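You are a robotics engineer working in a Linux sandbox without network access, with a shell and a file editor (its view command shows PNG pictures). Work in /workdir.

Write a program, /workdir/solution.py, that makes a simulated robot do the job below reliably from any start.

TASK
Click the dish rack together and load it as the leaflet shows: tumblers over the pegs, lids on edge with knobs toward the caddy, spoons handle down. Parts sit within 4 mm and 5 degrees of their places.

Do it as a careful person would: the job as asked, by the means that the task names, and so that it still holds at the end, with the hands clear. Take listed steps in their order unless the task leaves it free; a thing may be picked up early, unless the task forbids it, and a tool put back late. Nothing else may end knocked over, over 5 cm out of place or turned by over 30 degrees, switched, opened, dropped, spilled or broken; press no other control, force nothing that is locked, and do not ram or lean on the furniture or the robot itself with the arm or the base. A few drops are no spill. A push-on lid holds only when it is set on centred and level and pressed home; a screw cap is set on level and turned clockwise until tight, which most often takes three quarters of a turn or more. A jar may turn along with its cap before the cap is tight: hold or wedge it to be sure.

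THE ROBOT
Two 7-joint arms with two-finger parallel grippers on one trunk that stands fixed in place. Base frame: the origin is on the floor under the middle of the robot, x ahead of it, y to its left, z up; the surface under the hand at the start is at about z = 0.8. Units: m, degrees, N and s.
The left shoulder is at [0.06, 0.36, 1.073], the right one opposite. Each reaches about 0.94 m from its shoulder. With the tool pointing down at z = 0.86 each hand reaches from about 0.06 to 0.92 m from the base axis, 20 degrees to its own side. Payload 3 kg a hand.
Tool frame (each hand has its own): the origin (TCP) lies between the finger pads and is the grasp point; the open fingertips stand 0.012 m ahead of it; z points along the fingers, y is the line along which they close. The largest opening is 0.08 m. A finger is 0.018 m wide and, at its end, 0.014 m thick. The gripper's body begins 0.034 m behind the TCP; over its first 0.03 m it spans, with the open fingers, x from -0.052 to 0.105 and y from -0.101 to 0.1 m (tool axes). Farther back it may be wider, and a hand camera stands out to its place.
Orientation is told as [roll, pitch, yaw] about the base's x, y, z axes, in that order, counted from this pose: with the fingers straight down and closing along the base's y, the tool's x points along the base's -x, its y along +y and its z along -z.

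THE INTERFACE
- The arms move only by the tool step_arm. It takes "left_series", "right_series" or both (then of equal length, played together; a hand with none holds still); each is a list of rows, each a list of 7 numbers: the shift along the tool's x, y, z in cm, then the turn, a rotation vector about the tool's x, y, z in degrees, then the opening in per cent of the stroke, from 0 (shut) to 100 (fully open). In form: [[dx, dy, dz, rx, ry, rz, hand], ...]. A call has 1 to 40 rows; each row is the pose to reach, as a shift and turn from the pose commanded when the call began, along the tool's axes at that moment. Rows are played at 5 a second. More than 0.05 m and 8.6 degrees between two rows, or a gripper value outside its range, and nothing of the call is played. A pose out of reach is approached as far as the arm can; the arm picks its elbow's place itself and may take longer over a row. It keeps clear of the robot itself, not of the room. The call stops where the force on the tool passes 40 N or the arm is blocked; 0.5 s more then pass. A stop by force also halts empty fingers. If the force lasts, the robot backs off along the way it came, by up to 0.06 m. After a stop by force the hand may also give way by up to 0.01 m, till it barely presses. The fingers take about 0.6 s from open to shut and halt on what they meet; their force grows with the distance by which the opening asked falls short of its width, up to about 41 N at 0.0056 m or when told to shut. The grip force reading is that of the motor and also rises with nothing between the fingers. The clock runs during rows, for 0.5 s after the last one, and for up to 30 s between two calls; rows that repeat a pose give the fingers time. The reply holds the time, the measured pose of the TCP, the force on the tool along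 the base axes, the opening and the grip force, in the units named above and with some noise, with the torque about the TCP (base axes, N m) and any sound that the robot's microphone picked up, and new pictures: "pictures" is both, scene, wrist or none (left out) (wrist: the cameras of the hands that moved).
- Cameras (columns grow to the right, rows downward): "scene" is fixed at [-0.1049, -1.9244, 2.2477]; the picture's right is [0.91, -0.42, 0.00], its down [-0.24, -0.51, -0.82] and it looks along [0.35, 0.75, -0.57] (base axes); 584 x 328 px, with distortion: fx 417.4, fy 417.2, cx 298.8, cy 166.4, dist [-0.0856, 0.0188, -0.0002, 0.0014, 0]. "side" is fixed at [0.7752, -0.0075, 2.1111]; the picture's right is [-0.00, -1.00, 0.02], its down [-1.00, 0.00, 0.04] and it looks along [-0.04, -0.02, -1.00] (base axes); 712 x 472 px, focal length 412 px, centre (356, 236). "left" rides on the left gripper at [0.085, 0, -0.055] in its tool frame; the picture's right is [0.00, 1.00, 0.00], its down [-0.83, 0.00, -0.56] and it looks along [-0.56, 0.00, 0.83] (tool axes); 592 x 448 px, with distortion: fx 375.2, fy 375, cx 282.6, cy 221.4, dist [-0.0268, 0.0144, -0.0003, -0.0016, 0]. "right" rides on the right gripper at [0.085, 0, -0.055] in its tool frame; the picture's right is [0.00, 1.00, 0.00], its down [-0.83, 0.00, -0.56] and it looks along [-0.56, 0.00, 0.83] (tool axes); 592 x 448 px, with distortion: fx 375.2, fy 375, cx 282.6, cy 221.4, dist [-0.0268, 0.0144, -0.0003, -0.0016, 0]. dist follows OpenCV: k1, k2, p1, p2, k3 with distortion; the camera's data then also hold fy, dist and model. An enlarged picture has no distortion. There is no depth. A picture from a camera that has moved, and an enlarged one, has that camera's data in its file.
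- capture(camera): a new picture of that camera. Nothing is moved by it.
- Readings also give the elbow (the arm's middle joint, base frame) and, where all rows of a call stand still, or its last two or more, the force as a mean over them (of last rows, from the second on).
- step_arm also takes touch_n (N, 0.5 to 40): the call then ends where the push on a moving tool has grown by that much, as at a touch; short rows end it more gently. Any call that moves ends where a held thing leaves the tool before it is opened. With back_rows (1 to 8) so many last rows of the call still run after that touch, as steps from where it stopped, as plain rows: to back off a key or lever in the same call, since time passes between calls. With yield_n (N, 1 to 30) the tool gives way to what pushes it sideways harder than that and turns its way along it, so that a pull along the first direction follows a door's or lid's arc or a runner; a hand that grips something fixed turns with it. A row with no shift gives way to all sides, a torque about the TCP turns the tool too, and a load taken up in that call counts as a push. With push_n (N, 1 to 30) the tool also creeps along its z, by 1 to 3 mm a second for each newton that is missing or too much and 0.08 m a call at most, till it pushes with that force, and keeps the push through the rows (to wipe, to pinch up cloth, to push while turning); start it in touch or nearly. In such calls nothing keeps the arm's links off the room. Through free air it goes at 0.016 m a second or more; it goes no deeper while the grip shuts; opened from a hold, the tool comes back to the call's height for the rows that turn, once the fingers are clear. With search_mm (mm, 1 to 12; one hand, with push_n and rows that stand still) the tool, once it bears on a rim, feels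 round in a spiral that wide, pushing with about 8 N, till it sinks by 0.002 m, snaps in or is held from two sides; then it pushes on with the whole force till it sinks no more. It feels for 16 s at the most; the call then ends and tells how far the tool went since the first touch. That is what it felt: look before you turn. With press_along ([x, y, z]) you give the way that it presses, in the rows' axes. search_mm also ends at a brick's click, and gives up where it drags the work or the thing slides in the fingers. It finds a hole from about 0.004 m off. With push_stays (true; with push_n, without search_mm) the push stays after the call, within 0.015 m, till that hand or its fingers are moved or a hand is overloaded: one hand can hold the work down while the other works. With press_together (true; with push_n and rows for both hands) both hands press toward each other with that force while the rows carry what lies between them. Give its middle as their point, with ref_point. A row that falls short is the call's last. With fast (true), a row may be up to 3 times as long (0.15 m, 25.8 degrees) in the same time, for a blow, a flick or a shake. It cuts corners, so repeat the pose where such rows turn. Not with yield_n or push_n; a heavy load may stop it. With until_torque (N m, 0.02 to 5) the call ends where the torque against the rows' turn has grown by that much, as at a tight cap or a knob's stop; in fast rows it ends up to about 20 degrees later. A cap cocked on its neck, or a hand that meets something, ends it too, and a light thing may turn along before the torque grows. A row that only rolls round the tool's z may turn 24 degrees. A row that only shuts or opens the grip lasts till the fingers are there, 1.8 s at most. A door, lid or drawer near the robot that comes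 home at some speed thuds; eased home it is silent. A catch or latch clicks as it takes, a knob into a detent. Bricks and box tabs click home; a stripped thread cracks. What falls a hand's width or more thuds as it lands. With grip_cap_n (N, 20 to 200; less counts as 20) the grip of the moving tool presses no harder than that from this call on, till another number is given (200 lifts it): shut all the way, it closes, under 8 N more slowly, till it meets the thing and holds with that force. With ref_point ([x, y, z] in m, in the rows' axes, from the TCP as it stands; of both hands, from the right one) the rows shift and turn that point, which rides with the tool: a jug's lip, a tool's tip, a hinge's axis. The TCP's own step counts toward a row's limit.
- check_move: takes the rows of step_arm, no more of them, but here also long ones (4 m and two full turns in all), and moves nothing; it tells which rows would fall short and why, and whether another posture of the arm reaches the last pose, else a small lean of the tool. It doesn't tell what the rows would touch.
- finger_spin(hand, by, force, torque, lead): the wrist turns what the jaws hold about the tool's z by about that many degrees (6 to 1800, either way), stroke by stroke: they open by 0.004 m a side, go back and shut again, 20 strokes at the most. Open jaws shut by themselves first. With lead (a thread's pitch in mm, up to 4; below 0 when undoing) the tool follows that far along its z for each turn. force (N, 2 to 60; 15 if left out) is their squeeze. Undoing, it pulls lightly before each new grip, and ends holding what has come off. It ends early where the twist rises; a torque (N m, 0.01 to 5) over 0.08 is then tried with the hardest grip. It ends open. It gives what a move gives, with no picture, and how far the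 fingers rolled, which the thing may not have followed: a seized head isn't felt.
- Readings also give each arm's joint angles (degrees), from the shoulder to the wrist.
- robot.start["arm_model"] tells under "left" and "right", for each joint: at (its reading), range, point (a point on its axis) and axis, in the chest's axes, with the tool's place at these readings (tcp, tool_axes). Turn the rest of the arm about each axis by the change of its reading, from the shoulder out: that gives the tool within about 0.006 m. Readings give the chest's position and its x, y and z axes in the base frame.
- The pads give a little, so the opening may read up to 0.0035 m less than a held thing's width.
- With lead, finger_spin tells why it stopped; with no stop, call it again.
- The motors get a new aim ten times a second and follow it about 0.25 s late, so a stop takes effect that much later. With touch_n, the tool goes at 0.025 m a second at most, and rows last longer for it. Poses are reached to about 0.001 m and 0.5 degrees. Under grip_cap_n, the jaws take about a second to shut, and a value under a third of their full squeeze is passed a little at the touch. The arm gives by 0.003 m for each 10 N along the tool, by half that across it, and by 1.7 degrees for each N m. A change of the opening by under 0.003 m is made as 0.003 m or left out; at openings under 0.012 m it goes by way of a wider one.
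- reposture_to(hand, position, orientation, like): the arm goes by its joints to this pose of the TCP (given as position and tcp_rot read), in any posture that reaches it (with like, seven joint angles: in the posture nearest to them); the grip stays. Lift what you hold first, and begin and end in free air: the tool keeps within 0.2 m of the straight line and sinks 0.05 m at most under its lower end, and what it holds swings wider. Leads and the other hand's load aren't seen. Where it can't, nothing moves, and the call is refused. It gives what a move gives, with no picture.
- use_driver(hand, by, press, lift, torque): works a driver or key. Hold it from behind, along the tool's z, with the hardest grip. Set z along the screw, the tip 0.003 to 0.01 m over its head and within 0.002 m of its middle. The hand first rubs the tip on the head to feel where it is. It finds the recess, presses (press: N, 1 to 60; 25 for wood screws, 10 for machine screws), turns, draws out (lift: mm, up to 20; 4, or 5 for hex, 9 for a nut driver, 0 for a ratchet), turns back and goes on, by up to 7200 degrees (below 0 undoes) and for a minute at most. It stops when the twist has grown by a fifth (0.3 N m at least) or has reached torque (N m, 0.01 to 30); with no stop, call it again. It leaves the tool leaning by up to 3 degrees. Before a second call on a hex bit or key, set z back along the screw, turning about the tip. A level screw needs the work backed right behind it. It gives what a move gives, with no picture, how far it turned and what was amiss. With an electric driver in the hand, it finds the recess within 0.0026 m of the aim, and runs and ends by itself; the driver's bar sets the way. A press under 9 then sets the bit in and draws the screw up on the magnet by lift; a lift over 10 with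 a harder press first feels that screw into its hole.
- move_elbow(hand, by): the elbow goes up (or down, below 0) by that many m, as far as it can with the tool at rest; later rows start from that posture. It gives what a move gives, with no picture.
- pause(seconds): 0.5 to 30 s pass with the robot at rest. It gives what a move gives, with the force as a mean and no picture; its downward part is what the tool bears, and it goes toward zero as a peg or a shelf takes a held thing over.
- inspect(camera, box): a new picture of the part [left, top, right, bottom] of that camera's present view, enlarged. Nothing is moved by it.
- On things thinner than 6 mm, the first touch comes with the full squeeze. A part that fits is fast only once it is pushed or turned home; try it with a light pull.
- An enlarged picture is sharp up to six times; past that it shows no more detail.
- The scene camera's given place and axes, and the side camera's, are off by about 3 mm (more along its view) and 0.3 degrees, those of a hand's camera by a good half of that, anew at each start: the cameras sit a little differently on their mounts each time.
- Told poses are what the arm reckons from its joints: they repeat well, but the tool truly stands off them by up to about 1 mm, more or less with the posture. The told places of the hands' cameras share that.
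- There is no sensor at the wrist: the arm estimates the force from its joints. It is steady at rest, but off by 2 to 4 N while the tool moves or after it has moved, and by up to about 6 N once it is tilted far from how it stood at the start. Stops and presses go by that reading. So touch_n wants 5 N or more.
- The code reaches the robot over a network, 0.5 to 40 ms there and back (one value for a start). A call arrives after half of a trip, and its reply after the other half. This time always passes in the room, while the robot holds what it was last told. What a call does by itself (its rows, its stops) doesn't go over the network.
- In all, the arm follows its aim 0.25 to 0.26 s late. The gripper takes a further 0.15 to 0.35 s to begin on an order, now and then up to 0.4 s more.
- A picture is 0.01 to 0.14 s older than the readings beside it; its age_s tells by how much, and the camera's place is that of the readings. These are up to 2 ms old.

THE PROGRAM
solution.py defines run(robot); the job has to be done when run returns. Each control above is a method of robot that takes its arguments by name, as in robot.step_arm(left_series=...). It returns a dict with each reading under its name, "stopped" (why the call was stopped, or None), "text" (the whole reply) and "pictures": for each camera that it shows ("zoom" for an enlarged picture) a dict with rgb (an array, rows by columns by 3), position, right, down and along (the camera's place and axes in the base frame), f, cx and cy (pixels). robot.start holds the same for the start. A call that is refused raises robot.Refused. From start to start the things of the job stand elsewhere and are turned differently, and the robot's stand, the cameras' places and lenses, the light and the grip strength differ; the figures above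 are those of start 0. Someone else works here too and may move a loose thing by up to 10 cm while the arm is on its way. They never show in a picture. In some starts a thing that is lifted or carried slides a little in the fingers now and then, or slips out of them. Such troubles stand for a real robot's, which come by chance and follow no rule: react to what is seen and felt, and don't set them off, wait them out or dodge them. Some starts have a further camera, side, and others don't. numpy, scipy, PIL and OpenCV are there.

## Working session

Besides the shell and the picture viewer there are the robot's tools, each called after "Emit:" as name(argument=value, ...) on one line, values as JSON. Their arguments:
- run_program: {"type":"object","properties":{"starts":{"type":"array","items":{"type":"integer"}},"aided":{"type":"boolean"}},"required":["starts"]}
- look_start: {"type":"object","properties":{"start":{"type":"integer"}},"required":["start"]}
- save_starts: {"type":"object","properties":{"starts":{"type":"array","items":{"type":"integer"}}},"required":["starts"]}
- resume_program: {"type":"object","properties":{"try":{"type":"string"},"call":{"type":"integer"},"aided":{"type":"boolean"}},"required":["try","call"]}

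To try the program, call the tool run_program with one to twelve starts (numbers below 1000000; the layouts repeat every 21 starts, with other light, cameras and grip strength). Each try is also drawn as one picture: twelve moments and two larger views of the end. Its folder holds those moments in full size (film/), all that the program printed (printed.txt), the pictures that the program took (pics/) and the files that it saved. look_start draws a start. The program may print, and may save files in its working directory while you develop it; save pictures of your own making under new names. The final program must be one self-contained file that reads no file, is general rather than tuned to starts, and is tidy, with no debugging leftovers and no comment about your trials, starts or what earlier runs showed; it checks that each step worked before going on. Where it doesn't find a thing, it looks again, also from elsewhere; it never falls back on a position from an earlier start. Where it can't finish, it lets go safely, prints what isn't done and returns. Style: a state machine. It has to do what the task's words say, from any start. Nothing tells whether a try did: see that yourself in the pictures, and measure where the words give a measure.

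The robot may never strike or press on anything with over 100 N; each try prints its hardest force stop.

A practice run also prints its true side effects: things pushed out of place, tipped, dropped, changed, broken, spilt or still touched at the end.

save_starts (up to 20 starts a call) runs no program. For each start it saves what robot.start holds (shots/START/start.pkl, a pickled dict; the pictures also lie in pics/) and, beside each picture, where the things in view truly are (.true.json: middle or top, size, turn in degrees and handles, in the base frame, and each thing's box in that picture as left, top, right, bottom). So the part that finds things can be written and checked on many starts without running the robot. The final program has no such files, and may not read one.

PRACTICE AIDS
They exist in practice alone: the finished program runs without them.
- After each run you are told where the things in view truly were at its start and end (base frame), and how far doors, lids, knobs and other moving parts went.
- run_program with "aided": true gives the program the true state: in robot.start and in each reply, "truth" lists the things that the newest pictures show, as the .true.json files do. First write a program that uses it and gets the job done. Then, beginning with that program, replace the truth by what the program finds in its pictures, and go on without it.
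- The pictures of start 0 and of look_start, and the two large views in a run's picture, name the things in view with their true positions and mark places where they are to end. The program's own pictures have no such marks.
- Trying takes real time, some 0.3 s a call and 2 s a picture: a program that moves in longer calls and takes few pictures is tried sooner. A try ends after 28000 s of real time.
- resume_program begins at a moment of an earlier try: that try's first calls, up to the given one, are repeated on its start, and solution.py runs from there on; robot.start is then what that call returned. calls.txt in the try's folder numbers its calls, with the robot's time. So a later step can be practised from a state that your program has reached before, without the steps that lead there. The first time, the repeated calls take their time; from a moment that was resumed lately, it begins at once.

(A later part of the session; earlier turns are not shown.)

Emit:
run_program(starts=[1,2,4,6,10,14], aided=true)

```text
start 1: the program ran to its end; ended at 1026 s after 722 calls; force stops 0; side effects: none; picture: runs/026_start1/film.png
truly, at the start (base frame, m): rack base middle [0.874, -0.021, 0.829], turned -97.0 degrees; small tumbler middle [0.469, -0.418, 0.844], turned -91.0 degrees; small tumbler middle [0.468, -0.523, 0.844], turned -91.0 degrees; small tumbler middle [0.467, -0.628, 0.844], turned -91.0 degrees; small tumbler middle [0.564, -0.419, 0.844], turned -91.0 degrees; small tumbler middle [0.563, -0.524, 0.844], turned -91.0 degrees; small tumbler middle [0.562, -0.629, 0.844], turned -91.0 degrees; rack basket middle [0.831, 0.325, 0.837], turned -174.0 degrees; large washed lid middle [0.859, -0.438, 0.823], turned -91.0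 degrees; large washed lid middle [0.857, -0.623, 0.823], turned -91.0 degrees; small washed lid middle [0.692, -0.324, 0.822], turned 110.0 degrees; small washed lid middle [0.687, -0.606, 0.823], turned -91.0 degrees; spoon caddy middle [0.572, 0.456, 0.842], turned -94.0 degrees; red-handled spoon middle [0.518, 0.041, 0.805], turned 89.0 degrees; red-handled spoon middle [0.54, -0.039, 0.805], turned 82.0 degrees; red-handled spoon middle [0.5, -0.111, 0.805], turned 95.0 degrees
truly, at the end (base frame, m): rack base middle [0.76, -0.069, 0.829], turned 176.0 degrees; small tumbler middle [0.809, -0.072, 0.854], turned -125.0 degrees; small tumbler middle [0.719, 0.033, 0.854], turned -140.0 degrees; small tumbler middle [0.706, -0.168, 0.854], turned 24.0 degrees; small tumbler middle [0.815, 0.028, 0.854], turned -169.0 degrees; small tumbler middle [0.801, -0.172, 0.854], turned -20.0 degrees; small tumbler middle [0.712, -0.065, 0.854], turned -81.0 degrees; rack basket middle [0.761, -0.069, 0.979], turned 176.0 degrees; large washed lid middle [0.77, 0.055, 1.04], turned 175.0 degrees; large washed lid middle [0.765, -0.015, 1.039], turned 174.0 degrees; small washed lid middle [0.692, -0.324, 0.822], turned 110.0 degrees; small washed lid middle [0.687, -0.606, 0.823], turned -91.0 degrees; spoon caddy middle [0.572, 0.456, 0.842], turned -94.0 degrees; red-handled spoon middle [0.518, 0.041, 0.805], turned 89.0 degrees; red-handled spoon middle [0.54, -0.039, 0.805], turned 82.0 degrees; red-handled spoon middle [0.5, -0.111, 0.805], turned 95.0 degrees
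survey 1 missing []
#153 tumbler 2 grasp: the tumbler didn't come up
survey 2 missing []
#196 tumbler 2 approach: the tumbler is no longer where it was
survey 3 missing []
#446 lid 3 approach: the small lid is no longer where it was
survey 4 missing []
#485 lid 3 approach: the small lid is no longer where it was
survey 5 missing []
#524 lid 3 approach: the small lid is no longer where it was
survey 6 missing []
#566 lid 3 approach: the small lid is no longer where it was
survey 7 missing []
#605 lid 3 approach: the small lid is no longer where it was
survey 8 missing []
#644 lid 3 approach: the small lid is no longer where it was
survey 9 missing []
#686 lid 3 approach: the small lid is no longer where it was
survey 10 missing []
Not done: lid 3, lid 4, caddy, spoon 1, spoon 2, spoon 3, spoon 4, spoon 5
calls 722 sim 1025.8 real 1055

start 2: the program ran to its end; ended at 1552 s after 1055 calls; force stops 0; side effects: none; picture: runs/026_start2/film.png
truly, at the start (base frame, m): rack base middle [0.745, -0.072, 0.829], turned 171.0 degrees; small tumbler middle [0.46, -0.369, 0.844], turned -91.0 degrees; small tumbler middle [0.458, -0.474, 0.844], turned -91.0 degrees; small tumbler middle [0.456, -0.579, 0.844], turned -91.0 degrees; small tumbler middle [0.555, -0.371, 0.844], turned -91.0 degrees; small tumbler middle [0.553, -0.476, 0.844], turned -91.0 degrees; small tumbler middle [0.551, -0.581, 0.844], turned -91.0 degrees; rack basket middle [0.904, 0.353, 0.837], turned -160.0 degrees; large washed lid middle [0.849, -0.391, 0.823], turned -91.0 degrees; large washed lid middle [0.846, -0.576, 0.823], turned -91.0 degrees; small washed lid middle [0.679, -0.393, 0.823], turned -91.0 degrees; small washed lid middle [0.684, -0.633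, 0.823], turned 10.0 degrees; spoon caddy middle [0.606, 0.473, 0.842], turned 0.0 degrees; red-handled spoon middle [0.486, 0.096, 0.805], turned 83.0 degrees; red-handled spoon middle [0.512, 0.024, 0.805], turned 95.0 degrees; red-handled spoon middle [0.512, -0.044, 0.805], turned 89.0 degrees
truly, at the end (base frame, m): rack base middle [0.761, -0.078, 0.829], turned -180.0 degrees; small tumbler middle [0.809, -0.077, 0.854], turned 14.0 degrees; small tumbler middle [0.712, 0.021, 0.854], turned -136.0 degrees; small tumbler middle [0.715, -0.181, 0.854], turned 29.0 degrees; small tumbler middle [0.808, 0.023, 0.854], turned -165.0 degrees; small tumbler middle [0.81, -0.177, 0.854], turned -15.0 degrees; small tumbler middle [0.713, -0.079, 0.854], turned 0.0 degrees; rack basket middle [0.761, -0.077, 0.979], turned -179.0 degrees; large washed lid middle [0.759, 0.045, 1.039], turned -177.0 degrees; large washed lid middle [0.76, -0.027, 1.036], turned 175.0 degrees; small washed lid middle [0.761, -0.083, 1.026], turned 61.0 degrees; small washed lid middle [0.825, -0.078, 1.061], turned -98.0 degrees; spoon caddy middle [0.606, 0.473, 0.842], turned 0.0 degrees; red-handled spoon middle [0.486, 0.096, 0.805], turned 83.0 degrees; red-handled spoon middle [0.512, 0.024, 0.805], turned 95.0 degrees; red-handled spoon middle [0.512, -0.044, 0.805], turned 89.0 degrees
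survey 1 missing []
#338 lid 3 r1/4 [-0.2 -4.6 -1.2] 5.5 REJECTED
#367 lid 3 approach: the small lid is no longer where it was
survey 2 missing ['small lid']
survey 3 missing ['small lid']
#469 lid 3 insert: the small lid has left the hand
survey 4 missing ['small lid']
survey 5 missing ['small lid']
survey 6 missing ['small lid']
survey 7 missing ['small lid']
survey 8 missing ['small lid']
survey 9 missing ['small lid']
survey 10 missing ['small lid']
survey 11 missing ['small lid']
survey 12 missing ['small lid']
survey 13 missing ['small lid']
survey 14 missing ['small lid']
survey 15 missing ['small lid']
survey 16 missing ['small lid']
survey 17 missing ['small lid']
survey 18 missing ['small lid']
Not done: lid 3, lid 4, caddy, spoon 1, spoon 2, spoon 3, spoon 4, spoon 5
calls 1055 sim 1552.2 real 1473

start 4: the program ran to its end; ended at 660 s after 504 calls; force stops 0; side effects: none; picture: runs/026_start4/film.png
truly, at the start (base frame, m): rack base middle [0.736, -0.169, 0.829], turned -175.0 degrees; small tumbler middle [0.477, -0.473, 0.844], turned -89.0 degrees; small tumbler middle [0.48, -0.578, 0.844], turned -89.0 degrees; small tumbler middle [0.482, -0.683, 0.844], turned -89.0 degrees; small tumbler middle [0.572, -0.471, 0.844], turned -89.0 degrees; small tumbler middle [0.575, -0.576, 0.844], turned -89.0 degrees; small tumbler middle [0.577, -0.681, 0.844], turned -89.0 degrees; rack basket middle [0.919, 0.285, 0.837], turned -25.0 degrees; large washed lid middle [0.867, -0.48, 0.823], turned -89.0 degrees; large washed lid middle [0.872, -0.665, 0.823], turned -89.0 degrees; small washed lid middle [0.698, -0.489, 0.823], turned -89.0 degrees; small washed lid middle [0.712, -0.685, 0.823], turned 84.0 degrees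; spoon caddy middle [0.537, 0.394, 0.842], turned -158.0 degrees; red-handled spoon middle [0.496, -0.016, 0.805], turned 103.0 degrees; red-handled spoon middle [0.507, -0.089, 0.805], turned 91.0 degrees; red-handled spoon middle [0.499, -0.152, 0.805], turned 83.0 degrees
truly, at the end (base frame, m): rack base middle [0.761, -0.112, 0.829], turned 180.0 degrees; small tumbler middle [0.809, -0.112, 0.854], turned 17.0 degrees; small tumbler middle [0.713, -0.012, 0.854], turned -75.0 degrees; small tumbler middle [0.714, -0.213, 0.854], turned 31.0 degrees; small tumbler middle [0.81, -0.011, 0.854], turned -165.0 degrees; small tumbler middle [0.809, -0.212, 0.854], turned -14.0 degrees; small tumbler middle [0.713, -0.111, 0.854], turned -74.0 degrees; rack basket middle [0.762, -0.113, 0.979], turned -180.0 degrees; large washed lid middle [0.762, 0.007, 1.036], turned 173.0 degrees; large washed lid middle [0.762, -0.063, 1.036], turned 173.0 degrees; small washed lid middle [0.762, -0.129, 1.02], turned -151.0 degrees; small washed lid middle [0.762, -0.199, 1.022], turned -11.0 degrees; spoon caddy middle [0.586, 0.318, 0.842], turned 180.0 degrees; red-handled spoon middle [0.496, -0.016, 0.805], turned 103.0 degrees; red-handled spoon middle [0.507, -0.089, 0.805], turned 91.0 degrees; red-handled spoon middle [0.499, -0.152, 0.805], turned 83.0 degrees
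survey 1 missing []
#489 caddy insert: the caddy doesn't go into its seat
Not done: caddy, spoon 1, spoon 2, spoon 3, spoon 4, spoon 5
calls 504 sim 659.8 real 786

start 6: the program ran to its end; ended at 923 s after 653 calls; force stops 4, the hardest at 51 N; side effects: none; picture: runs/026_start6/film.png
truly, at the start (base frame, m): rack base middle [0.884, -0.117, 0.829], turned 109.0 degrees; small tumbler middle [0.457, -0.474, 0.844], turned -91.0 degrees; small tumbler middle [0.455, -0.579, 0.844], turned -91.0 degrees; small tumbler middle [0.452, -0.684, 0.844], turned -91.0 degrees; small tumbler middle [0.552, -0.476, 0.844], turned -91.0 degrees; small tumbler middle [0.55, -0.581, 0.844], turned -91.0 degrees; small tumbler middle [0.547, -0.686, 0.844], turned -91.0 degrees; rack basket middle [0.906, 0.239, 0.837], turned 75.0 degrees; large washed lid middle [0.846, -0.497, 0.823], turned -91.0 degrees; large washed lid middle [0.856, -0.678, 0.823], turned 84.0 degrees; small washed lid middle [0.676, -0.499, 0.823], turned -91.0 degrees; small washed lid middle [0.656, -0.693, 0.823], turned -94.0 degrees; spoon caddy middle [0.527, 0.317, 0.842], turned 164.0 degrees; red-handled spoon middle [0.538, -0.071, 0.805], turned 94.0 degrees; red-handled spoon middle [0.547, -0.143, 0.805], turned 85.0 degrees; red-handled spoon middle [0.509, -0.21, 0.805], turned 89.0 degrees
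truly, at the end (base frame, m): rack base middle [0.771, -0.096, 0.829], turned 180.0 degrees; small tumbler middle [0.819, -0.096, 0.854], turned 29.0 degrees; small tumbler middle [0.723, 0.003, 0.854], turned -77.0 degrees; small tumbler middle [0.723, -0.197, 0.854], turned 25.0 degrees; small tumbler middle [0.819, 0.004, 0.854], turned -166.0 degrees; small tumbler middle [0.818, -0.196, 0.854], turned -16.0 degrees; small tumbler middle [0.723, -0.096, 0.854], turned -77.0 degrees; rack basket middle [0.77, -0.096, 0.979], turned -180.0 degrees; large washed lid middle [0.77, 0.027, 1.039], turned 177.0 degrees; large washed lid middle [0.77, -0.046, 1.036], turned -4.0 degrees; small washed lid middle [0.77, -0.101, 1.026], turned -162.0 degrees; small washed lid middle [0.852, -0.162, 1.018], turned 7.0 degrees; spoon caddy middle [0.527, 0.317, 0.842], turned 164.0 degrees; red-handled spoon middle [0.538, -0.071, 0.805], turned 94.0 degrees; red-handled spoon middle [0.547, -0.143, 0.805], turned 85.0 degrees; red-handled spoon middle [0.509, -0.21, 0.805], turned 89.0 degrees
survey 1 missing []
#51 end panel 1 approach: the panel is no longer where it was
survey 2 missing []
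#397 lid 3 r1/4 [0.0 -4.5 -2.3] 6.4 REJECTED
#427 lid 3 approach: the small lid is no longer where it was
survey 3 missing ['small lid']
  #481 heard: thud stopped (right hand): the held thing lef
#481 lid 3 carry: the right arm was stopped: stopped (right hand): the held thing left the tool; the commanded pose is now the measured one
survey 4 missing ['small lid']
survey 5 missing ['small lid']
survey 6 missing ['small lid']
#627 lid 3 insert: the small lid doesn't go into its seat
#628 lid 3 put_aside: there is no place to stand the small lid
#629 lid 3 put_aside: there is no place to stand the small lid
#630 lid 3 put_aside: there is no place to stand the small lid
#631 lid 3 put_aside: there is no place to stand the small lid
#632 lid 3 put_aside: there is no place to stand the small lid
#633 lid 3 put_aside: there is no place to stand the small lid
#634 lid 3 put_aside: there is no place to stand the small lid
#635 lid 3 put_aside: there is no place to stand the small lid
#636 lid 3 put_aside: there is no place to stand the small lid
#637 lid 3 put_aside: there is no place to stand the small lid
#638 lid 3 put_aside: there is no place to stand the small lid
#639 lid 3 put_aside: there is no place to stand the small lid
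#640 lid 3 put_aside: there is no place to stand the small lid
#641 lid 3 put_aside: there is no place to stand the small lid
#642 lid 3 put_aside: there is no place to stand the small lid
#643 lid 3 put_aside: there is no place to stand the small lid
#644 lid 3 put_aside: there is no place to stand the small lid
#645 lid 3 put_aside: there is no place to stand the small lid
#646 lid 3 put_aside: there is no place to stand the small lid
#647 lid 3 put_aside: there is no place to stand the small lid
#648 lid 3 put_aside: there is no place to stand the small lid
Not done: lid 3, lid 4, caddy, spoon 1, spoon 2, spoon 3, spoon 4, spoon 5
calls 653 sim 922.7 real 1085

start 10: the program ran to its end; ended at 1413 s after 963 calls; force stops 2, the hardest at 46 N; side effects: none; picture: runs/026_start10/film.png
truly, at the start (base frame, m): rack base middle [0.833, -0.039, 0.829], turned -104.0 degrees; small tumbler middle [0.45, -0.44, 0.844], turned -90.0 degrees; small tumbler middle [0.451, -0.545, 0.844], turned -90.0 degrees; small tumbler middle [0.452, -0.65, 0.844], turned -90.0 degrees; small tumbler middle [0.545, -0.44, 0.844], turned -90.0 degrees; small tumbler middle [0.546, -0.545, 0.844], turned -90.0 degrees; small tumbler middle [0.547, -0.65, 0.844], turned -90.0 degrees; rack basket middle [0.845, 0.35, 0.837], turned -176.0 degrees; large washed lid middle [0.861, -0.334, 0.822], turned -86.0 degrees; large washed lid middle [0.842, -0.637, 0.823], turned -90.0 degrees; small washed lid middle [0.7, -0.361, 0.823], turned 1.0 degrees; small washed lid middle [0.672, -0.624, 0.823], turned -90.0 degrees; spoon caddy middle [0.543, 0.402, 0.842], turned 81.0 degrees; red-handled spoon middle [0.508, 0.029, 0.805], turned 94.0 degrees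; red-handled spoon middle [0.523, -0.045, 0.805], turned 95.0 degrees; red-handled spoon middle [0.525, -0.11, 0.805], turned 85.0 degrees
truly, at the end (base frame, m): rack base middle [0.761, -0.05, 0.829], turned -180.0 degrees; small tumbler middle [0.809, -0.049, 0.854], turned 31.0 degrees; small tumbler middle [0.713, 0.049, 0.854], turned -134.0 degrees; small tumbler middle [0.714, -0.151, 0.854], turned 45.0 degrees; small tumbler middle [0.809, 0.051, 0.854], turned -164.0 degrees; small tumbler middle [0.81, -0.149, 0.854], turned 1.0 degrees; small tumbler middle [0.714, -0.051, 0.854], turned -74.0 degrees; rack basket middle [0.76, -0.049, 0.979], turned -180.0 degrees; large washed lid middle [0.76, 0.071, 1.036], turned -171.0 degrees; large washed lid middle [0.76, 0.001, 1.036], turned 174.0 degrees; small washed lid middle [0.761, -0.054, 1.026], turned -180.0 degrees; small washed lid middle [0.842, -0.113, 1.018], turned 79.0 degrees; spoon caddy middle [0.543, 0.402, 0.842], turned 81.0 degrees; red-handled spoon middle [0.508, 0.029, 0.805], turned 94.0 degrees; red-handled spoon middle [0.523, -0.045, 0.805], turned 95.0 degrees; red-handled spoon middle [0.525, -0.11, 0.805], turned 85.0 degrees
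survey 1 missing []
#354 lid 3 r1/4 [0.1 -4.3 -1.6] 6.6 REJECTED
#383 lid 3 approach: the small lid is no longer where it was
survey 2 missing ['small lid']
survey 3 missing ['small lid']
#492 lid 3 insert: the small lid has left the hand
survey 4 missing ['small lid']
survey 5 missing ['small lid']
survey 6 missing ['small lid']
survey 7 missing ['small lid']
survey 8 missing ['small lid']
survey 9 missing ['small lid']
survey 10 missing ['small lid']
survey 11 missing ['small lid']
survey 12 missing ['small lid']
survey 13 missing ['small lid']
survey 14 missing ['small lid']
survey 15 missing ['small lid']
Not done: lid 3, lid 4, caddy, spoon 1, spoon 2, spoon 3, spoon 4, spoon 5
calls 962 sim 1412.9 real 1394

start 14: the program ran to its end; ended at 1302 s after 943 calls; force stops 0; side effects: none; picture: runs/026_start14/film.png
truly, at the start (base frame, m): rack base middle [0.807, -0.172, 0.829], turned -7.0 degrees; small tumbler middle [0.468, -0.446, 0.844], turned -91.0 degrees; small tumbler middle [0.467, -0.55, 0.844], turned -91.0 degrees; small tumbler middle [0.465, -0.655, 0.844], turned -91.0 degrees; small tumbler middle [0.563, -0.447, 0.844], turned -91.0 degrees; small tumbler middle [0.562, -0.552, 0.844], turned -91.0 degrees; small tumbler middle [0.56, -0.657, 0.844], turned -91.0 degrees; rack basket middle [0.868, 0.289, 0.837], turned -166.0 degrees; large washed lid middle [0.85, -0.49, 0.823], turned -180.0 degrees; large washed lid middle [0.856, -0.706, 0.823], turned 178.0 degrees; small washed lid middle [0.689, -0.489, 0.823], turned 93.0 degrees; small washed lid middle [0.693, -0.753, 0.823], turned -96.0 degrees; spoon caddy middle [0.547, 0.39, 0.842], turned -179.0 degrees; red-handled spoon middle [0.488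, -0.022, 0.805], turned 82.0 degrees; red-handled spoon middle [0.534, -0.089, 0.805], turned 87.0 degrees; red-handled spoon middle [0.553, -0.149, 0.805], turned 94.0 degrees
truly, at the end (base frame, m): rack base middle [0.77, -0.119, 0.829], turned 0.0 degrees; small tumbler middle [0.725, -0.226, 0.854], turned 30.0 degrees; small tumbler middle [0.817, -0.018, 0.854], turned -165.0 degrees; small tumbler middle [0.819, -0.219, 0.854], turned -15.0 degrees; small tumbler middle [0.723, -0.119, 0.854], turned -76.0 degrees; rack basket middle [0.77, -0.118, 0.979], turned -179.0 degrees; large washed lid middle [0.768, 0.005, 1.039], turned -167.0 degrees; large washed lid middle [0.769, -0.065, 1.039], turned -174.0 degrees; small washed lid middle [0.77, -0.135, 1.02], turned -18.0 degrees; small washed lid middle [0.693, -0.753, 0.823], turned -96.0 degrees; spoon caddy middle [0.547, 0.39, 0.842], turned -179.0 degrees; red-handled spoon middle [0.488, -0.022, 0.805], turned 82.0 degrees; red-handled spoon middle [0.534, -0.089, 0.805], turned 87.0 degrees; red-handled spoon middle [0.553, -0.149, 0.805], turned 94.0 degrees; red-handled spoon middle [0.511, -0.217, 0.805], turned 81.0 degrees; red-handled spoon middle [0.551, -0.318, 0.805], turned 89.0 degrees
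survey 1 missing []
#374 lid 4 approach: the small lid is no longer where it was
survey 2 missing ['small lid']
survey 3 missing ['small lid']
survey 4 missing ['small lid']
survey 5 missing ['small lid']
survey 6 missing []
#541 lid 4 approach: the small lid is no longer where it was
survey 7 missing ['small lid']
survey 8 missing ['small lid']
survey 9 missing ['small lid']
survey 10 missing []
#676 lid 4 approach: the small lid is no longer where it was
survey 11 missing ['small lid']
survey 12 missing []
#747 lid 4 approach: the small lid is no longer where it was
survey 13 missing ['small lid']
survey 14 missing ['small lid']
survey 15 missing ['small lid']
survey 16 missing ['small lid']
survey 17 missing ['small lid']
survey 18 missing []
Not done: lid 4, caddy, spoon 1, spoon 2, spoon 3, spoon 4, spoon 5
calls 943 sim 1301.6 real 1275
```

```bash
cd /workdir && wc -l src/*.py && cat src/00_head.py src/10_shapes.py
```

```text
  107 src/00_head.py
   66 src/10_shapes.py
  240 src/15_parts.py
  399 src/20_vision.py
   99 src/30_kin.py
  283 src/40_arm.py
  421 src/50_job.py
 1615 total
"""Click the dish rack together and load it in the order of its leaflet.

A state machine (class Job) runs the steps. Things are found in the pictures of the two hand
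cameras by matching outlines of known parts; grips and paths are chosen against a model of the arms
and of what stands on the table. Units: m, degrees, N. Poses are 4 x 4 matrices in the base frame.
"""
import functools
import itertools
import math
from dataclasses import dataclass, replace

import cv2
import numpy as np
from numpy.linalg import inv, norm
from scipy.sparse.csgraph import dijkstra
from scipy.spatial import ConvexHull
from scipy.spatial.distance import cdist
from scipy.spatial.transform import Rotation

TABLE, TABLE_FRONT, TABLE_LEFT = 0.8, 0.42, 0.5
LEFT_WALL, BACK_WALL = 0.64, 1.17


class Trouble(Exception):
    """A step can't go on as planned."""


# ---------------------------------------------------------------- geometry

def pose(x=0.0, y=0.0, z=0.0, rx=0.0, ry=0.0, rz=0.0):
    """A shift and turns about the fixed x, y and z axes, in that order."""
    T = np.eye(4)
    T[:3, :3] = Rotation.from_euler("xyz", [rx, ry, rz], degrees=True).as_matrix()
    T[:3, 3] = x, y, z
    return T


def twist(step):
    """The pose of a six-vector: a shift and a rotation vector in radians."""
    T = np.eye(4)
    T[:3, :3] = Rotation.from_rotvec(step[3:6]).as_matrix()
    T[:3, 3] = step[:3]
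    return T


def untwist(T):
    return np.r_[T[:3, 3], Rotation.from_matrix(T[:3, :3]).as_rotvec()]


def carry(T, points):
    """Points moved by a pose, or by each of a stack of poses."""
    shift = T[:3, 3] if T.ndim == 2 else T[..., None, :3, 3]
    return np.asarray(points, float) @ T[..., :3, :3].swapaxes(-1, -2) + shift


def shifted(T, offset):
    out = T.copy()
    out[..., :3, 3] += offset
    return out


def raised(T, height):
    return shifted(T, (0.0, 0.0, height))


def blend(A, B, share):
    return A @ twist(untwist(inv(A) @ B) * share)


def apart(A, B):
    """Distance and angle between two poses."""
    step = untwist(inv(A) @ B)
    return float(norm(step[:3])), math.degrees(norm(step[3:]))


def unit(v):
    v = np.asarray(v, float)
    return v / (norm(v, axis=-1, keepdims=True) + 1e-12)


def angle(a, b):
    return math.degrees(math.acos(np.clip(unit(a) @ unit(b), -1.0, 1.0)))


def wrap(degrees, period=360.0):
    return (degrees + period / 2) % period - period / 2


def heading(T):
    return math.degrees(math.atan2(T[1, 0], T[0, 0]))


def roll_pitch_yaw(T):
    """A tool pose's orientation as the robot counts it."""
    R = T @ pose(ry=180)
    yaw = heading(R)
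    R = pose(rz=-yaw) @ R
    return [math.degrees(math.atan2(-R[1, 2], R[1, 1])), math.degrees(math.atan2(-R[2, 0], R[0, 0])), yaw]


def lean(T):
    return angle(T[:3, 2], (0, 0, 1))


def tool(point, azimuth=0.0, tilt=0.0, flipped=False):
    """The TCP at a point, fingers down but swung by tilt toward the azimuth; the camera trails unless flipped."""
    return pose(*point, ry=-tilt, rz=azimuth) @ pose(ry=180, rz=180 if flipped else 0)


# ---------------------------------------------------------------- shapes: unions of convex pieces

def block(x, y, z, bevel=0.0):
    """Corners of a box from its ranges in mm; a single number stands for the range from minus to plus it."""
    spans = np.array([(-s, s) if np.isscalar(s) else s for s in (x, y, z)], float)
    cuts = [np.eye(3)[k] == 0 for k in range(3)] if bevel else [np.zeros(3)]
    return np.vstack([list(itertools.product(*(spans + np.outer(cut, (bevel, -bevel))))) for cut in cuts]) / 1000


def lathe(profile, x=0.0, y=0.0, sides=32):
    """A convex turned piece from (radius, height) pairs in mm."""
    a = np.arange(sides) * 2 * math.pi / sides
    return np.vstack([np.c_[x + r * np.cos(a), y + r * np.sin(a), np.full(sides, z)] for r, z in profile]) / 1000


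def slabs(profile, half):
    """An upright plate from (half width, height) pairs in mm, as a stack of convex slabs."""
    return [np.array([(s * w, t * half, z) for w, z in pair for s in (-1, 1) for t in (-1, 1)]) / 1000
            for pair in zip(profile, profile[1:]) if pair[1][1] > pair[0][1]]


def wire(path, radius):
    """A round wire along a path in mm, as a chain of rods."""
    path = np.array(path, float)
    a = np.arange(12)[:, None] * math.pi / 6
    along = unit(np.gradient(path, axis=0))
    u = unit(np.cross(along, (0, 1, 0)))
    rings = [p + radius * (np.cos(a) * s + np.sin(a) * np.cross(t, s)) for p, t, s in zip(path, along, u)]
    return [np.vstack(pair) / 1000 for pair in zip(rings, rings[1:])]


class Solid:
    """A body to keep clear of; skin holds points all over its surface."""

    def __init__(self, pieces, grain=0.012):
        self.pieces = pieces
        hulls = [ConvexHull(piece) for piece in pieces]
        planes = [np.unique(hull.equations.round(4), axis=0) for hull in hulls]
        self.starts = np.cumsum([0] + [len(p) for p in planes[:-1]])
        self.planes = np.vstack(planes).T.astype(np.float32)
        self.corners = np.vstack(pieces)
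        self.low, self.high = self.corners.min(0), self.corners.max(0)
        self.middle = (self.low + self.high) / 2
        shares = np.array([(a, b, 24 - a - b) for a in range(25) for b in range(25 - a)]) / 24
        skin = np.vstack([(shares @ hull.points[hull.simplices]).reshape(-1, 3) for hull in hulls])
        skin = skin[np.argsort(-norm(skin - self.middle, axis=1))]
        self.skin = skin[np.unique(np.floor(skin / grain), axis=0, return_index=True)[1]]

    def distance(self, points, within):
        """A lower bound of the points' distances, tight where it is less than within."""
        out = np.maximum(self.low - points, points - self.high).max(-1)
        near = out < within
        sides = points[near].astype(np.float32) @ self.planes[:3] + self.planes[3]
        out[near] = np.maximum.reduceat(sides, self.starts, axis=1).min(1)
        return out

    def hides(self, eye, points):
        """Which points lie behind the body, seen from the eye."""
        here = eye.astype(np.float32) @ self.planes[:3] + self.planes[3]
        rise = points.astype(np.float32) @ self.planes[:3] + self.planes[3] - here + 1e-9
        crossing = -here / rise
        enter = np.maximum.reduceat(np.where(rise < 0, crossing, 0), self.starts, axis=1)
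        leave = np.minimum.reduceat(np.where(rise > 0, crossing, 1), self.starts, axis=1)
        return (np.maximum(enter, 0) < np.minimum(leave, 0.995)).any(1)
```

```bash
cd /workdir && cat src/15_parts.py
```

```text
# ---------------------------------------------------------------- the parts

@dataclass(frozen=True)
class Stuff:
    """A material: its ranges of the three tones, and the mix of red, green and blue that falls across its edge."""
    ranges: tuple
    edge: tuple = None

    def likeness(self, tones):
        low, high = np.array(self.ranges, np.float32).T
        return np.clip(0.5 + np.minimum(tones - low, high - tones) / (0.35, 0.14, 0.14), 0, 1).min(-1)


PALE = Stuff(((-0.2, 9), (0.18, 0.75), (-9, 0.3)), (0, 0, 1))
BLACK = Stuff(((-9, -0.65), (0.1, 0.8), (-9, 0.3)), (-0.33, -0.33, -0.33))
STEEL = Stuff(((-0.55, 9), (0.15, 0.75), (-9, 0.3)))
RED = Stuff(((-9, 9), (-9, 0), (0.55, 9)), (1, -1, 0))
BLUE = Stuff(((-9, 9), (0.75, 9), (-9, 0)), (-1, 0, 1))
MIRROR = Stuff(())


@dataclass
class Grip:
    """A tool pose in the thing's frame, the width it closes on, the opening to come with, and a handicap."""
    T: np.ndarray
    width: float
    opening: float
    cost: float = 0.0


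@dataclass
class Rest:
    """A way to lie on the table: the pose over a point of it, and the turns under which to look for that."""
    T: np.ndarray
    yaws: tuple


@dataclass(eq=False)
class Kind:
    """A type of thing.

    Marks are its visible pieces by stuff, and the screen is what of itself may hide them. Turned about its z by any
    of twins it is the same. Proof is the share of its contour that the pictures must bear out. It sinks into its seat
    by depth, and the empty hand waits hover away from it.
    """
    name: str
    solid: Solid
    marks: list = ()
    rests: list = ()
    grips: list = ()
    twins: tuple = (0, 180)
    proof: float = 0.5
    depth: float = 0.0
    hover: float = 0.1
    screen: Solid = None

    @property
    def lift(self):
        return max(self.depth + 0.035, 0.05)

    def alike(self, places):
        """The poses, for each of these, in which it fills the same room."""
        return np.array([T @ pose(rz=turn) for T in places for turn in self.twins])


@dataclass(eq=False)
class Thing:
    kind: Kind
    T: np.ndarray

    @property
    def middle(self):
        return carry(self.T, self.kind.solid.middle)

    @property
    def foot(self):
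        return np.r_[self.middle[:2], carry(self.T, self.kind.solid.corners)[:, 2].min()]

    @property
    def screens(self):
        return [Thing(Kind("screen", self.kind.screen), self.T)] if self.kind.screen else []

    def hides(self, eye, points):
        T = inv(self.T)
        return self.kind.solid.hides(carry(T, eye), carry(T, points))

    def doubles(self, other):
        """Whether it would stand inside the other, or fill much the same room as another of its kind."""
        solid, T = other.kind.solid, inv(other.T) @ self.T
        if other.kind is not self.kind:
            return solid.distance(carry(T, [self.kind.solid.middle]), 0.01)[0] < -0.004
        boxed = np.abs(carry(T, solid.skin) - solid.middle) < (solid.high - solid.low) / 2 + 0.004
        return boxed.all(1).mean() > 0.2


def pinches(point, azimuth, tilts, width, opening, cost=0.0, rise=0.0):
    """Grips at a point in mm that close across the azimuth and lean along it, with the camera on either side."""
    return [Grip(raised(tool(np.array(point) / 1000, azimuth, tilt, flipped), rise * abs(math.sin(math.radians(tilt)))),
                 width / 1000, opening / 1000, cost + (tilt / 50) ** 2) for tilt in tilts for flipped in (False, True)]


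def tray(x, y, floor, top, side, end):
    return [block(x, y, floor)] + [block(sorted((s * x, s * (x - side))), y, (floor[1], top)) for s in (-1, 1)] \
        + [block(x, sorted((s * y, s * (y - end))), (floor[1], top)) for s in (-1, 1)]


def rounded(x, y, radius, profile):
    """A box with rounded corners from (inset, height) pairs in mm."""
    return np.vstack([lathe([(radius - inset, z) for inset, z in profile], sx * (x - radius), sy * (y - radius), 16)
                      for sx in (-1, 1) for sy in (-1, 1)])


def lid(name, radius):
    def shape(sides):
        dome = [(radius - 2, 0), (radius, 2), (radius, 3.8), (0.85 * radius, 6), (0.7 * radius, 8),
                (0.4 * radius, 11.6), (10, 13.5)]
        return [lathe(profile, sides=sides) for profile in (dome, [(10.7, 13.5), (8.6, 17.4)], [(8.6, 17.4), (8.6, 22)],
                                                            [(8.6, 21), (13.1, 24.7), (13.1, 36.2), (10, 38)])]

    grips = [Grip(tool((0, 0, 0.0325), 0, tilt), 0.026, 0.046, ((tilt - 34) / 10) ** 2) for tilt in (26, 30, 34, 38)]
    return Kind(name, Solid(shape(16)), [(shape(48), STEEL), (shape(32)[1:], BLACK)], [Rest(pose(), (0,))], grips, ROUND,
                proof=0.65, depth=0.036, screen=Solid([lathe([(radius - 4, 1), (radius - 4, 2.5)])], 1))


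ROUND = tuple(range(0, 360, 15))
HALF_TURN, FULL_TURN = tuple(range(0, 180, 3)), tuple(range(0, 360, 4))
PEGS = [(x, y) for x in (48, -48) for y in (100, 0, -100)]
PEG = [(19.2, 14), (12.3, 53.6), (8.3, 58.8)]
PANEL_EDGE = [(80, -18), (80, 0), (100, 0), (100, 12), (96, 18), (88, 31), (85, 39), (84, 46), (84, 64), (85, 71),
              (88, 79), (96, 92), (100, 98), (100, 110), (60, 110), (60, 121), (57, 124)]
LID_SLOTS = (146, 76, 6, -64)
HOOP = [(24, 19), (27.5, 60.5), (29.5, 64.4), (33.3, 67.1), (43.5, 67.1), (47.4, 64.2), (48.9, 60.6), (54.1, 19)]
HOOPS = [rod for y in LID_SLOTS for side in (-1, 1) for foot, flare in ((8.2, 0), (-6, -7.5))
         for rod in wire([(side * x, y + foot + flare * (z - 19) / 48, z) for x, z in HOOP], 2.4)]
CUP = [(28.8, 0), (22, 78), (20, 80)]
BOWL = carry(pose(0, 0.002, 0.1355, rx=90), lathe([(22.5, -0.5), (22.5, 1), (12, 5)]) * (15.5 / 22.5, 1, 1))
LEAFLET = np.array([(x, y, z) for x, z in ((275, 0), (400, 310), (500, 0)) for y in (-210, 370)]) / 1000
SWINGS = (-30, -15, 0, 15, 30)

BASE = Kind("base", Solid(tray(110, 180, (0, 14), 30, 5, 21) + [lathe(PEG, x, y, 8) for x, y in PEGS], 0.025),
            [([lathe(PEG, x, y, 16) for x, y in PEGS], PALE),
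             ([rounded(110, 180, 12, [(2, 7.5), (0, 9.5), (0, 28.3), (2, 30.3)])], BLACK)],
            [Rest(pose(), HALF_TURN)], pinches((107.5, 0, 28), 90, SWINGS, 5, 24, rise=0.009), proof=0.65)
PANEL = Kind("panel", Solid([block(80, 5, (-18, 0)), block(100, 5, (0, 110)), block(60, 5, (110, 124))], 0.02),
             [(slabs(PANEL_EDGE, 4.5), PALE)], [Rest(pose(z=0.024), HALF_TURN)], pinches((0, 0, 114), 0, SWINGS, 10, 34),
             depth=0.018)
HOLDER = Kind("panel holder", Solid([block(90, 55, (0, 21))]))
BASKET = Kind("basket", Solid(tray(110, 180, (0, 19), 75, 7, 6) + [block(105, (-135, -131), (19, 66))]
                              + [block(sorted((s * 22, s * 56)), (y - 16, y + 11), (19, 70))
                                 for s in (-1, 1) for y in LID_SLOTS], 0.025),
              [(HOOPS, PALE), ([rounded(110, 180, 10, [(2, 67), (0, 69), (0, 73), (2, 75)]),
                                rounded(108, 178, 10, [(0, 14), (0, 70)])], BLACK)],
              [Rest(pose(), HALF_TURN), Rest(pose(rz=180), HALF_TURN)],
              [grip for x in (-107, 107) for y in (0, -35, 35)
               for grip in pinches((x, y, 60), 90, SWINGS, 5, 30, cost=abs(y) / 10, rise=0.008)]
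              + pinches((0, 177, 60), 0, SWINGS, 5, 30, cost=2, rise=0.008), (0,),
              proof=0.72, depth=0.016, screen=Solid(tray(103, 173, (0, 1), 72, 1, 1)[1:], 1))
TUMBLER = Kind("tumbler", Solid([lathe(CUP, sides=16)]),
               [([lathe(CUP)], MIRROR), ([lathe([(22.2, 76.5), (22.1, 77.7), (19.5, 80)])], STEEL)],
               [Rest(pose(), (0,))], pinches((0, 0, 67), 0, (0, 12, 24, 36), 46, 74), ROUND, depth=0.045)
LARGE_LID, SMALL_LID = lid("large lid", 75), lid("small lid", 60)
CADDY = Kind("caddy", Solid([block(102.5, sorted((s * 13, s * 18.5)), (0, 85)) for s in (-1, 1)]
                            + [block((max(x - 7, -102.5), min(x + 7, 102.5)), 13, (0, 85))
                               for x in range(-100, 101, 40)], 0.015),
             [([block(102.5, 18.5, (0, 85))], PALE)], [Rest(pose(), HALF_TURN)],
             pinches((20, 0, 82), 90, (-12, 0, 12), 14, 22) + pinches((60, 0, 82), 90, (-12, 0, 12), 14, 22, cost=0.3)
             + pinches((0, 0, 74), 0, SWINGS, 37, 62) + pinches((-60, 0, 76), 0, (30, 45), 37, 56, cost=3),
             proof=0.8, depth=0.056)
SPOON = Kind("spoon", Solid([block(6.5, 5, (0, 92)), block(3, 2, (92, 113)), block(15.5, 4, (113, 158), 3)], 0.01),
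             [([block(6.4, 4.7, (0, 92), 1.9)], RED), ([BOWL], STEEL)], [Rest(pose(0, 0.079, 0.005, rx=90), FULL_TURN)],
             [Grip(pose(0, y, z, rx=90 - tilt) @ pose(rz=turn), 0.012, 0.03, (0.088 - z) * 20) for turn in (-90, 90)
              for y, z, tilt in ((0.009, 0.088, 0), (0.009, 0.05, 0), (0.012, 0.05, 30), (0.012, 0.025, 30), (0.012, 0.07, -30))],
             (0,), depth=0.08, hover=0.055)
MAT = Kind("mat with the leaflet behind it", Solid([block(260, 190, (0, 4)), LEAFLET], 0.05))
UNSEEN = Kind("unseen things", Solid([block((380, 1200), (-900, 640), (0, 160)),
                                      block((950, 1200), (-900, -100), (0, 320))], 0.3))


@dataclass(eq=False)
class Seat:
    """A place in the leaflet: a pose on the thing in another seat.

    Counted from it, entries are the poses that the hand may aim for and leans those that a thing may settle in.
    Play is how far off it may end.
    """
    name: str
    kind: Kind
    carrier: "Seat" = None
    offset: np.ndarray = None
    entries: list = ()
    play: tuple = (0.0035, 4.0)
    leans: tuple = (pose(),)
    thing: Thing = None
    attempts: int = 0

    @property
    def T(self):
        return self.carrier.thing.T @ self.offset

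    def miss(self, thing):
        """How far the thing's middle is from its place, and by how much it is turned."""
        turn = angle(thing.T[:3, 2], self.T[:3, 2]) if self.kind.twins is ROUND else apart(thing.T, self.T)[1]
        return norm(thing.middle - carry(self.T, self.kind.solid.middle)), turn

    def takes(self, thing):
        return (np.array(self.miss(thing)) < self.play).all()


def lid_seat(number, basket):
    """A lid goes in leaning back, so that its foot stands well forward and it settles nearly upright.

    The last one leans a little more, which lifts the hand over the basket's end wall.
    """
    kind, radius, height = (LARGE_LID, 0.075, 0.0985) if number < 3 else (SMALL_LID, 0.06, 0.0813)
    entry, *leans = (pose(y=-radius, rx=turn) @ pose(y=radius)
                     for turn in (-2 if number < 4 else -4.5, 3, 1, 5, 7, -1, 9, -4, -7))
    return Seat(f"lid {number}", kind, basket, pose(0, LID_SLOTS[number - 1] / 1000, height, rx=90), [entry], (0.009, 5.0),
                leans)


def spoon_seat(number, caddy):
    leans = [pose(rx=rx, ry=ry) for rx, ry in ((0, 0), (6, 0), (-6, 0), (0, 5), (0, -5), (7, 6), (7, -6), (-7, 6), (-7, -6))]
    return Seat(f"spoon {number}", SPOON, caddy, pose(0.12 - 0.04 * number, 0, 0.005, rz=180),
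                [pose(z=0.006, rz=turn) for turn in (0, -10, -20)], (0.018, 45.0), leans)


def leaflet():
    """The seats in the order in which they are filled. The caddy's bay is at the basket's -y end."""
    home = [pose(z=-0.003)]
    base = Seat("base", BASE)
    basket = Seat("basket", BASKET, base, pose(z=0.142), home)
    caddy = Seat("caddy", CADDY, basket, pose(0, -0.155, 0.019), home)
    return [base,
            *(Seat(f"end panel {n}", PANEL, base, pose(0, y, 0.032), home) for n, y in enumerate((0.1695, -0.1695), 1)),
            *(Seat(f"tumbler {n}", TUMBLER, base, pose(x / 1000, y / 1000, 0.014), home, (0.006, 5.0))
              for n, (x, y) in enumerate(PEGS, 1)),
            basket, *(lid_seat(n, basket) for n in range(1, 5)),
            caddy, *(spoon_seat(n, caddy) for n in range(1, 6))]
```

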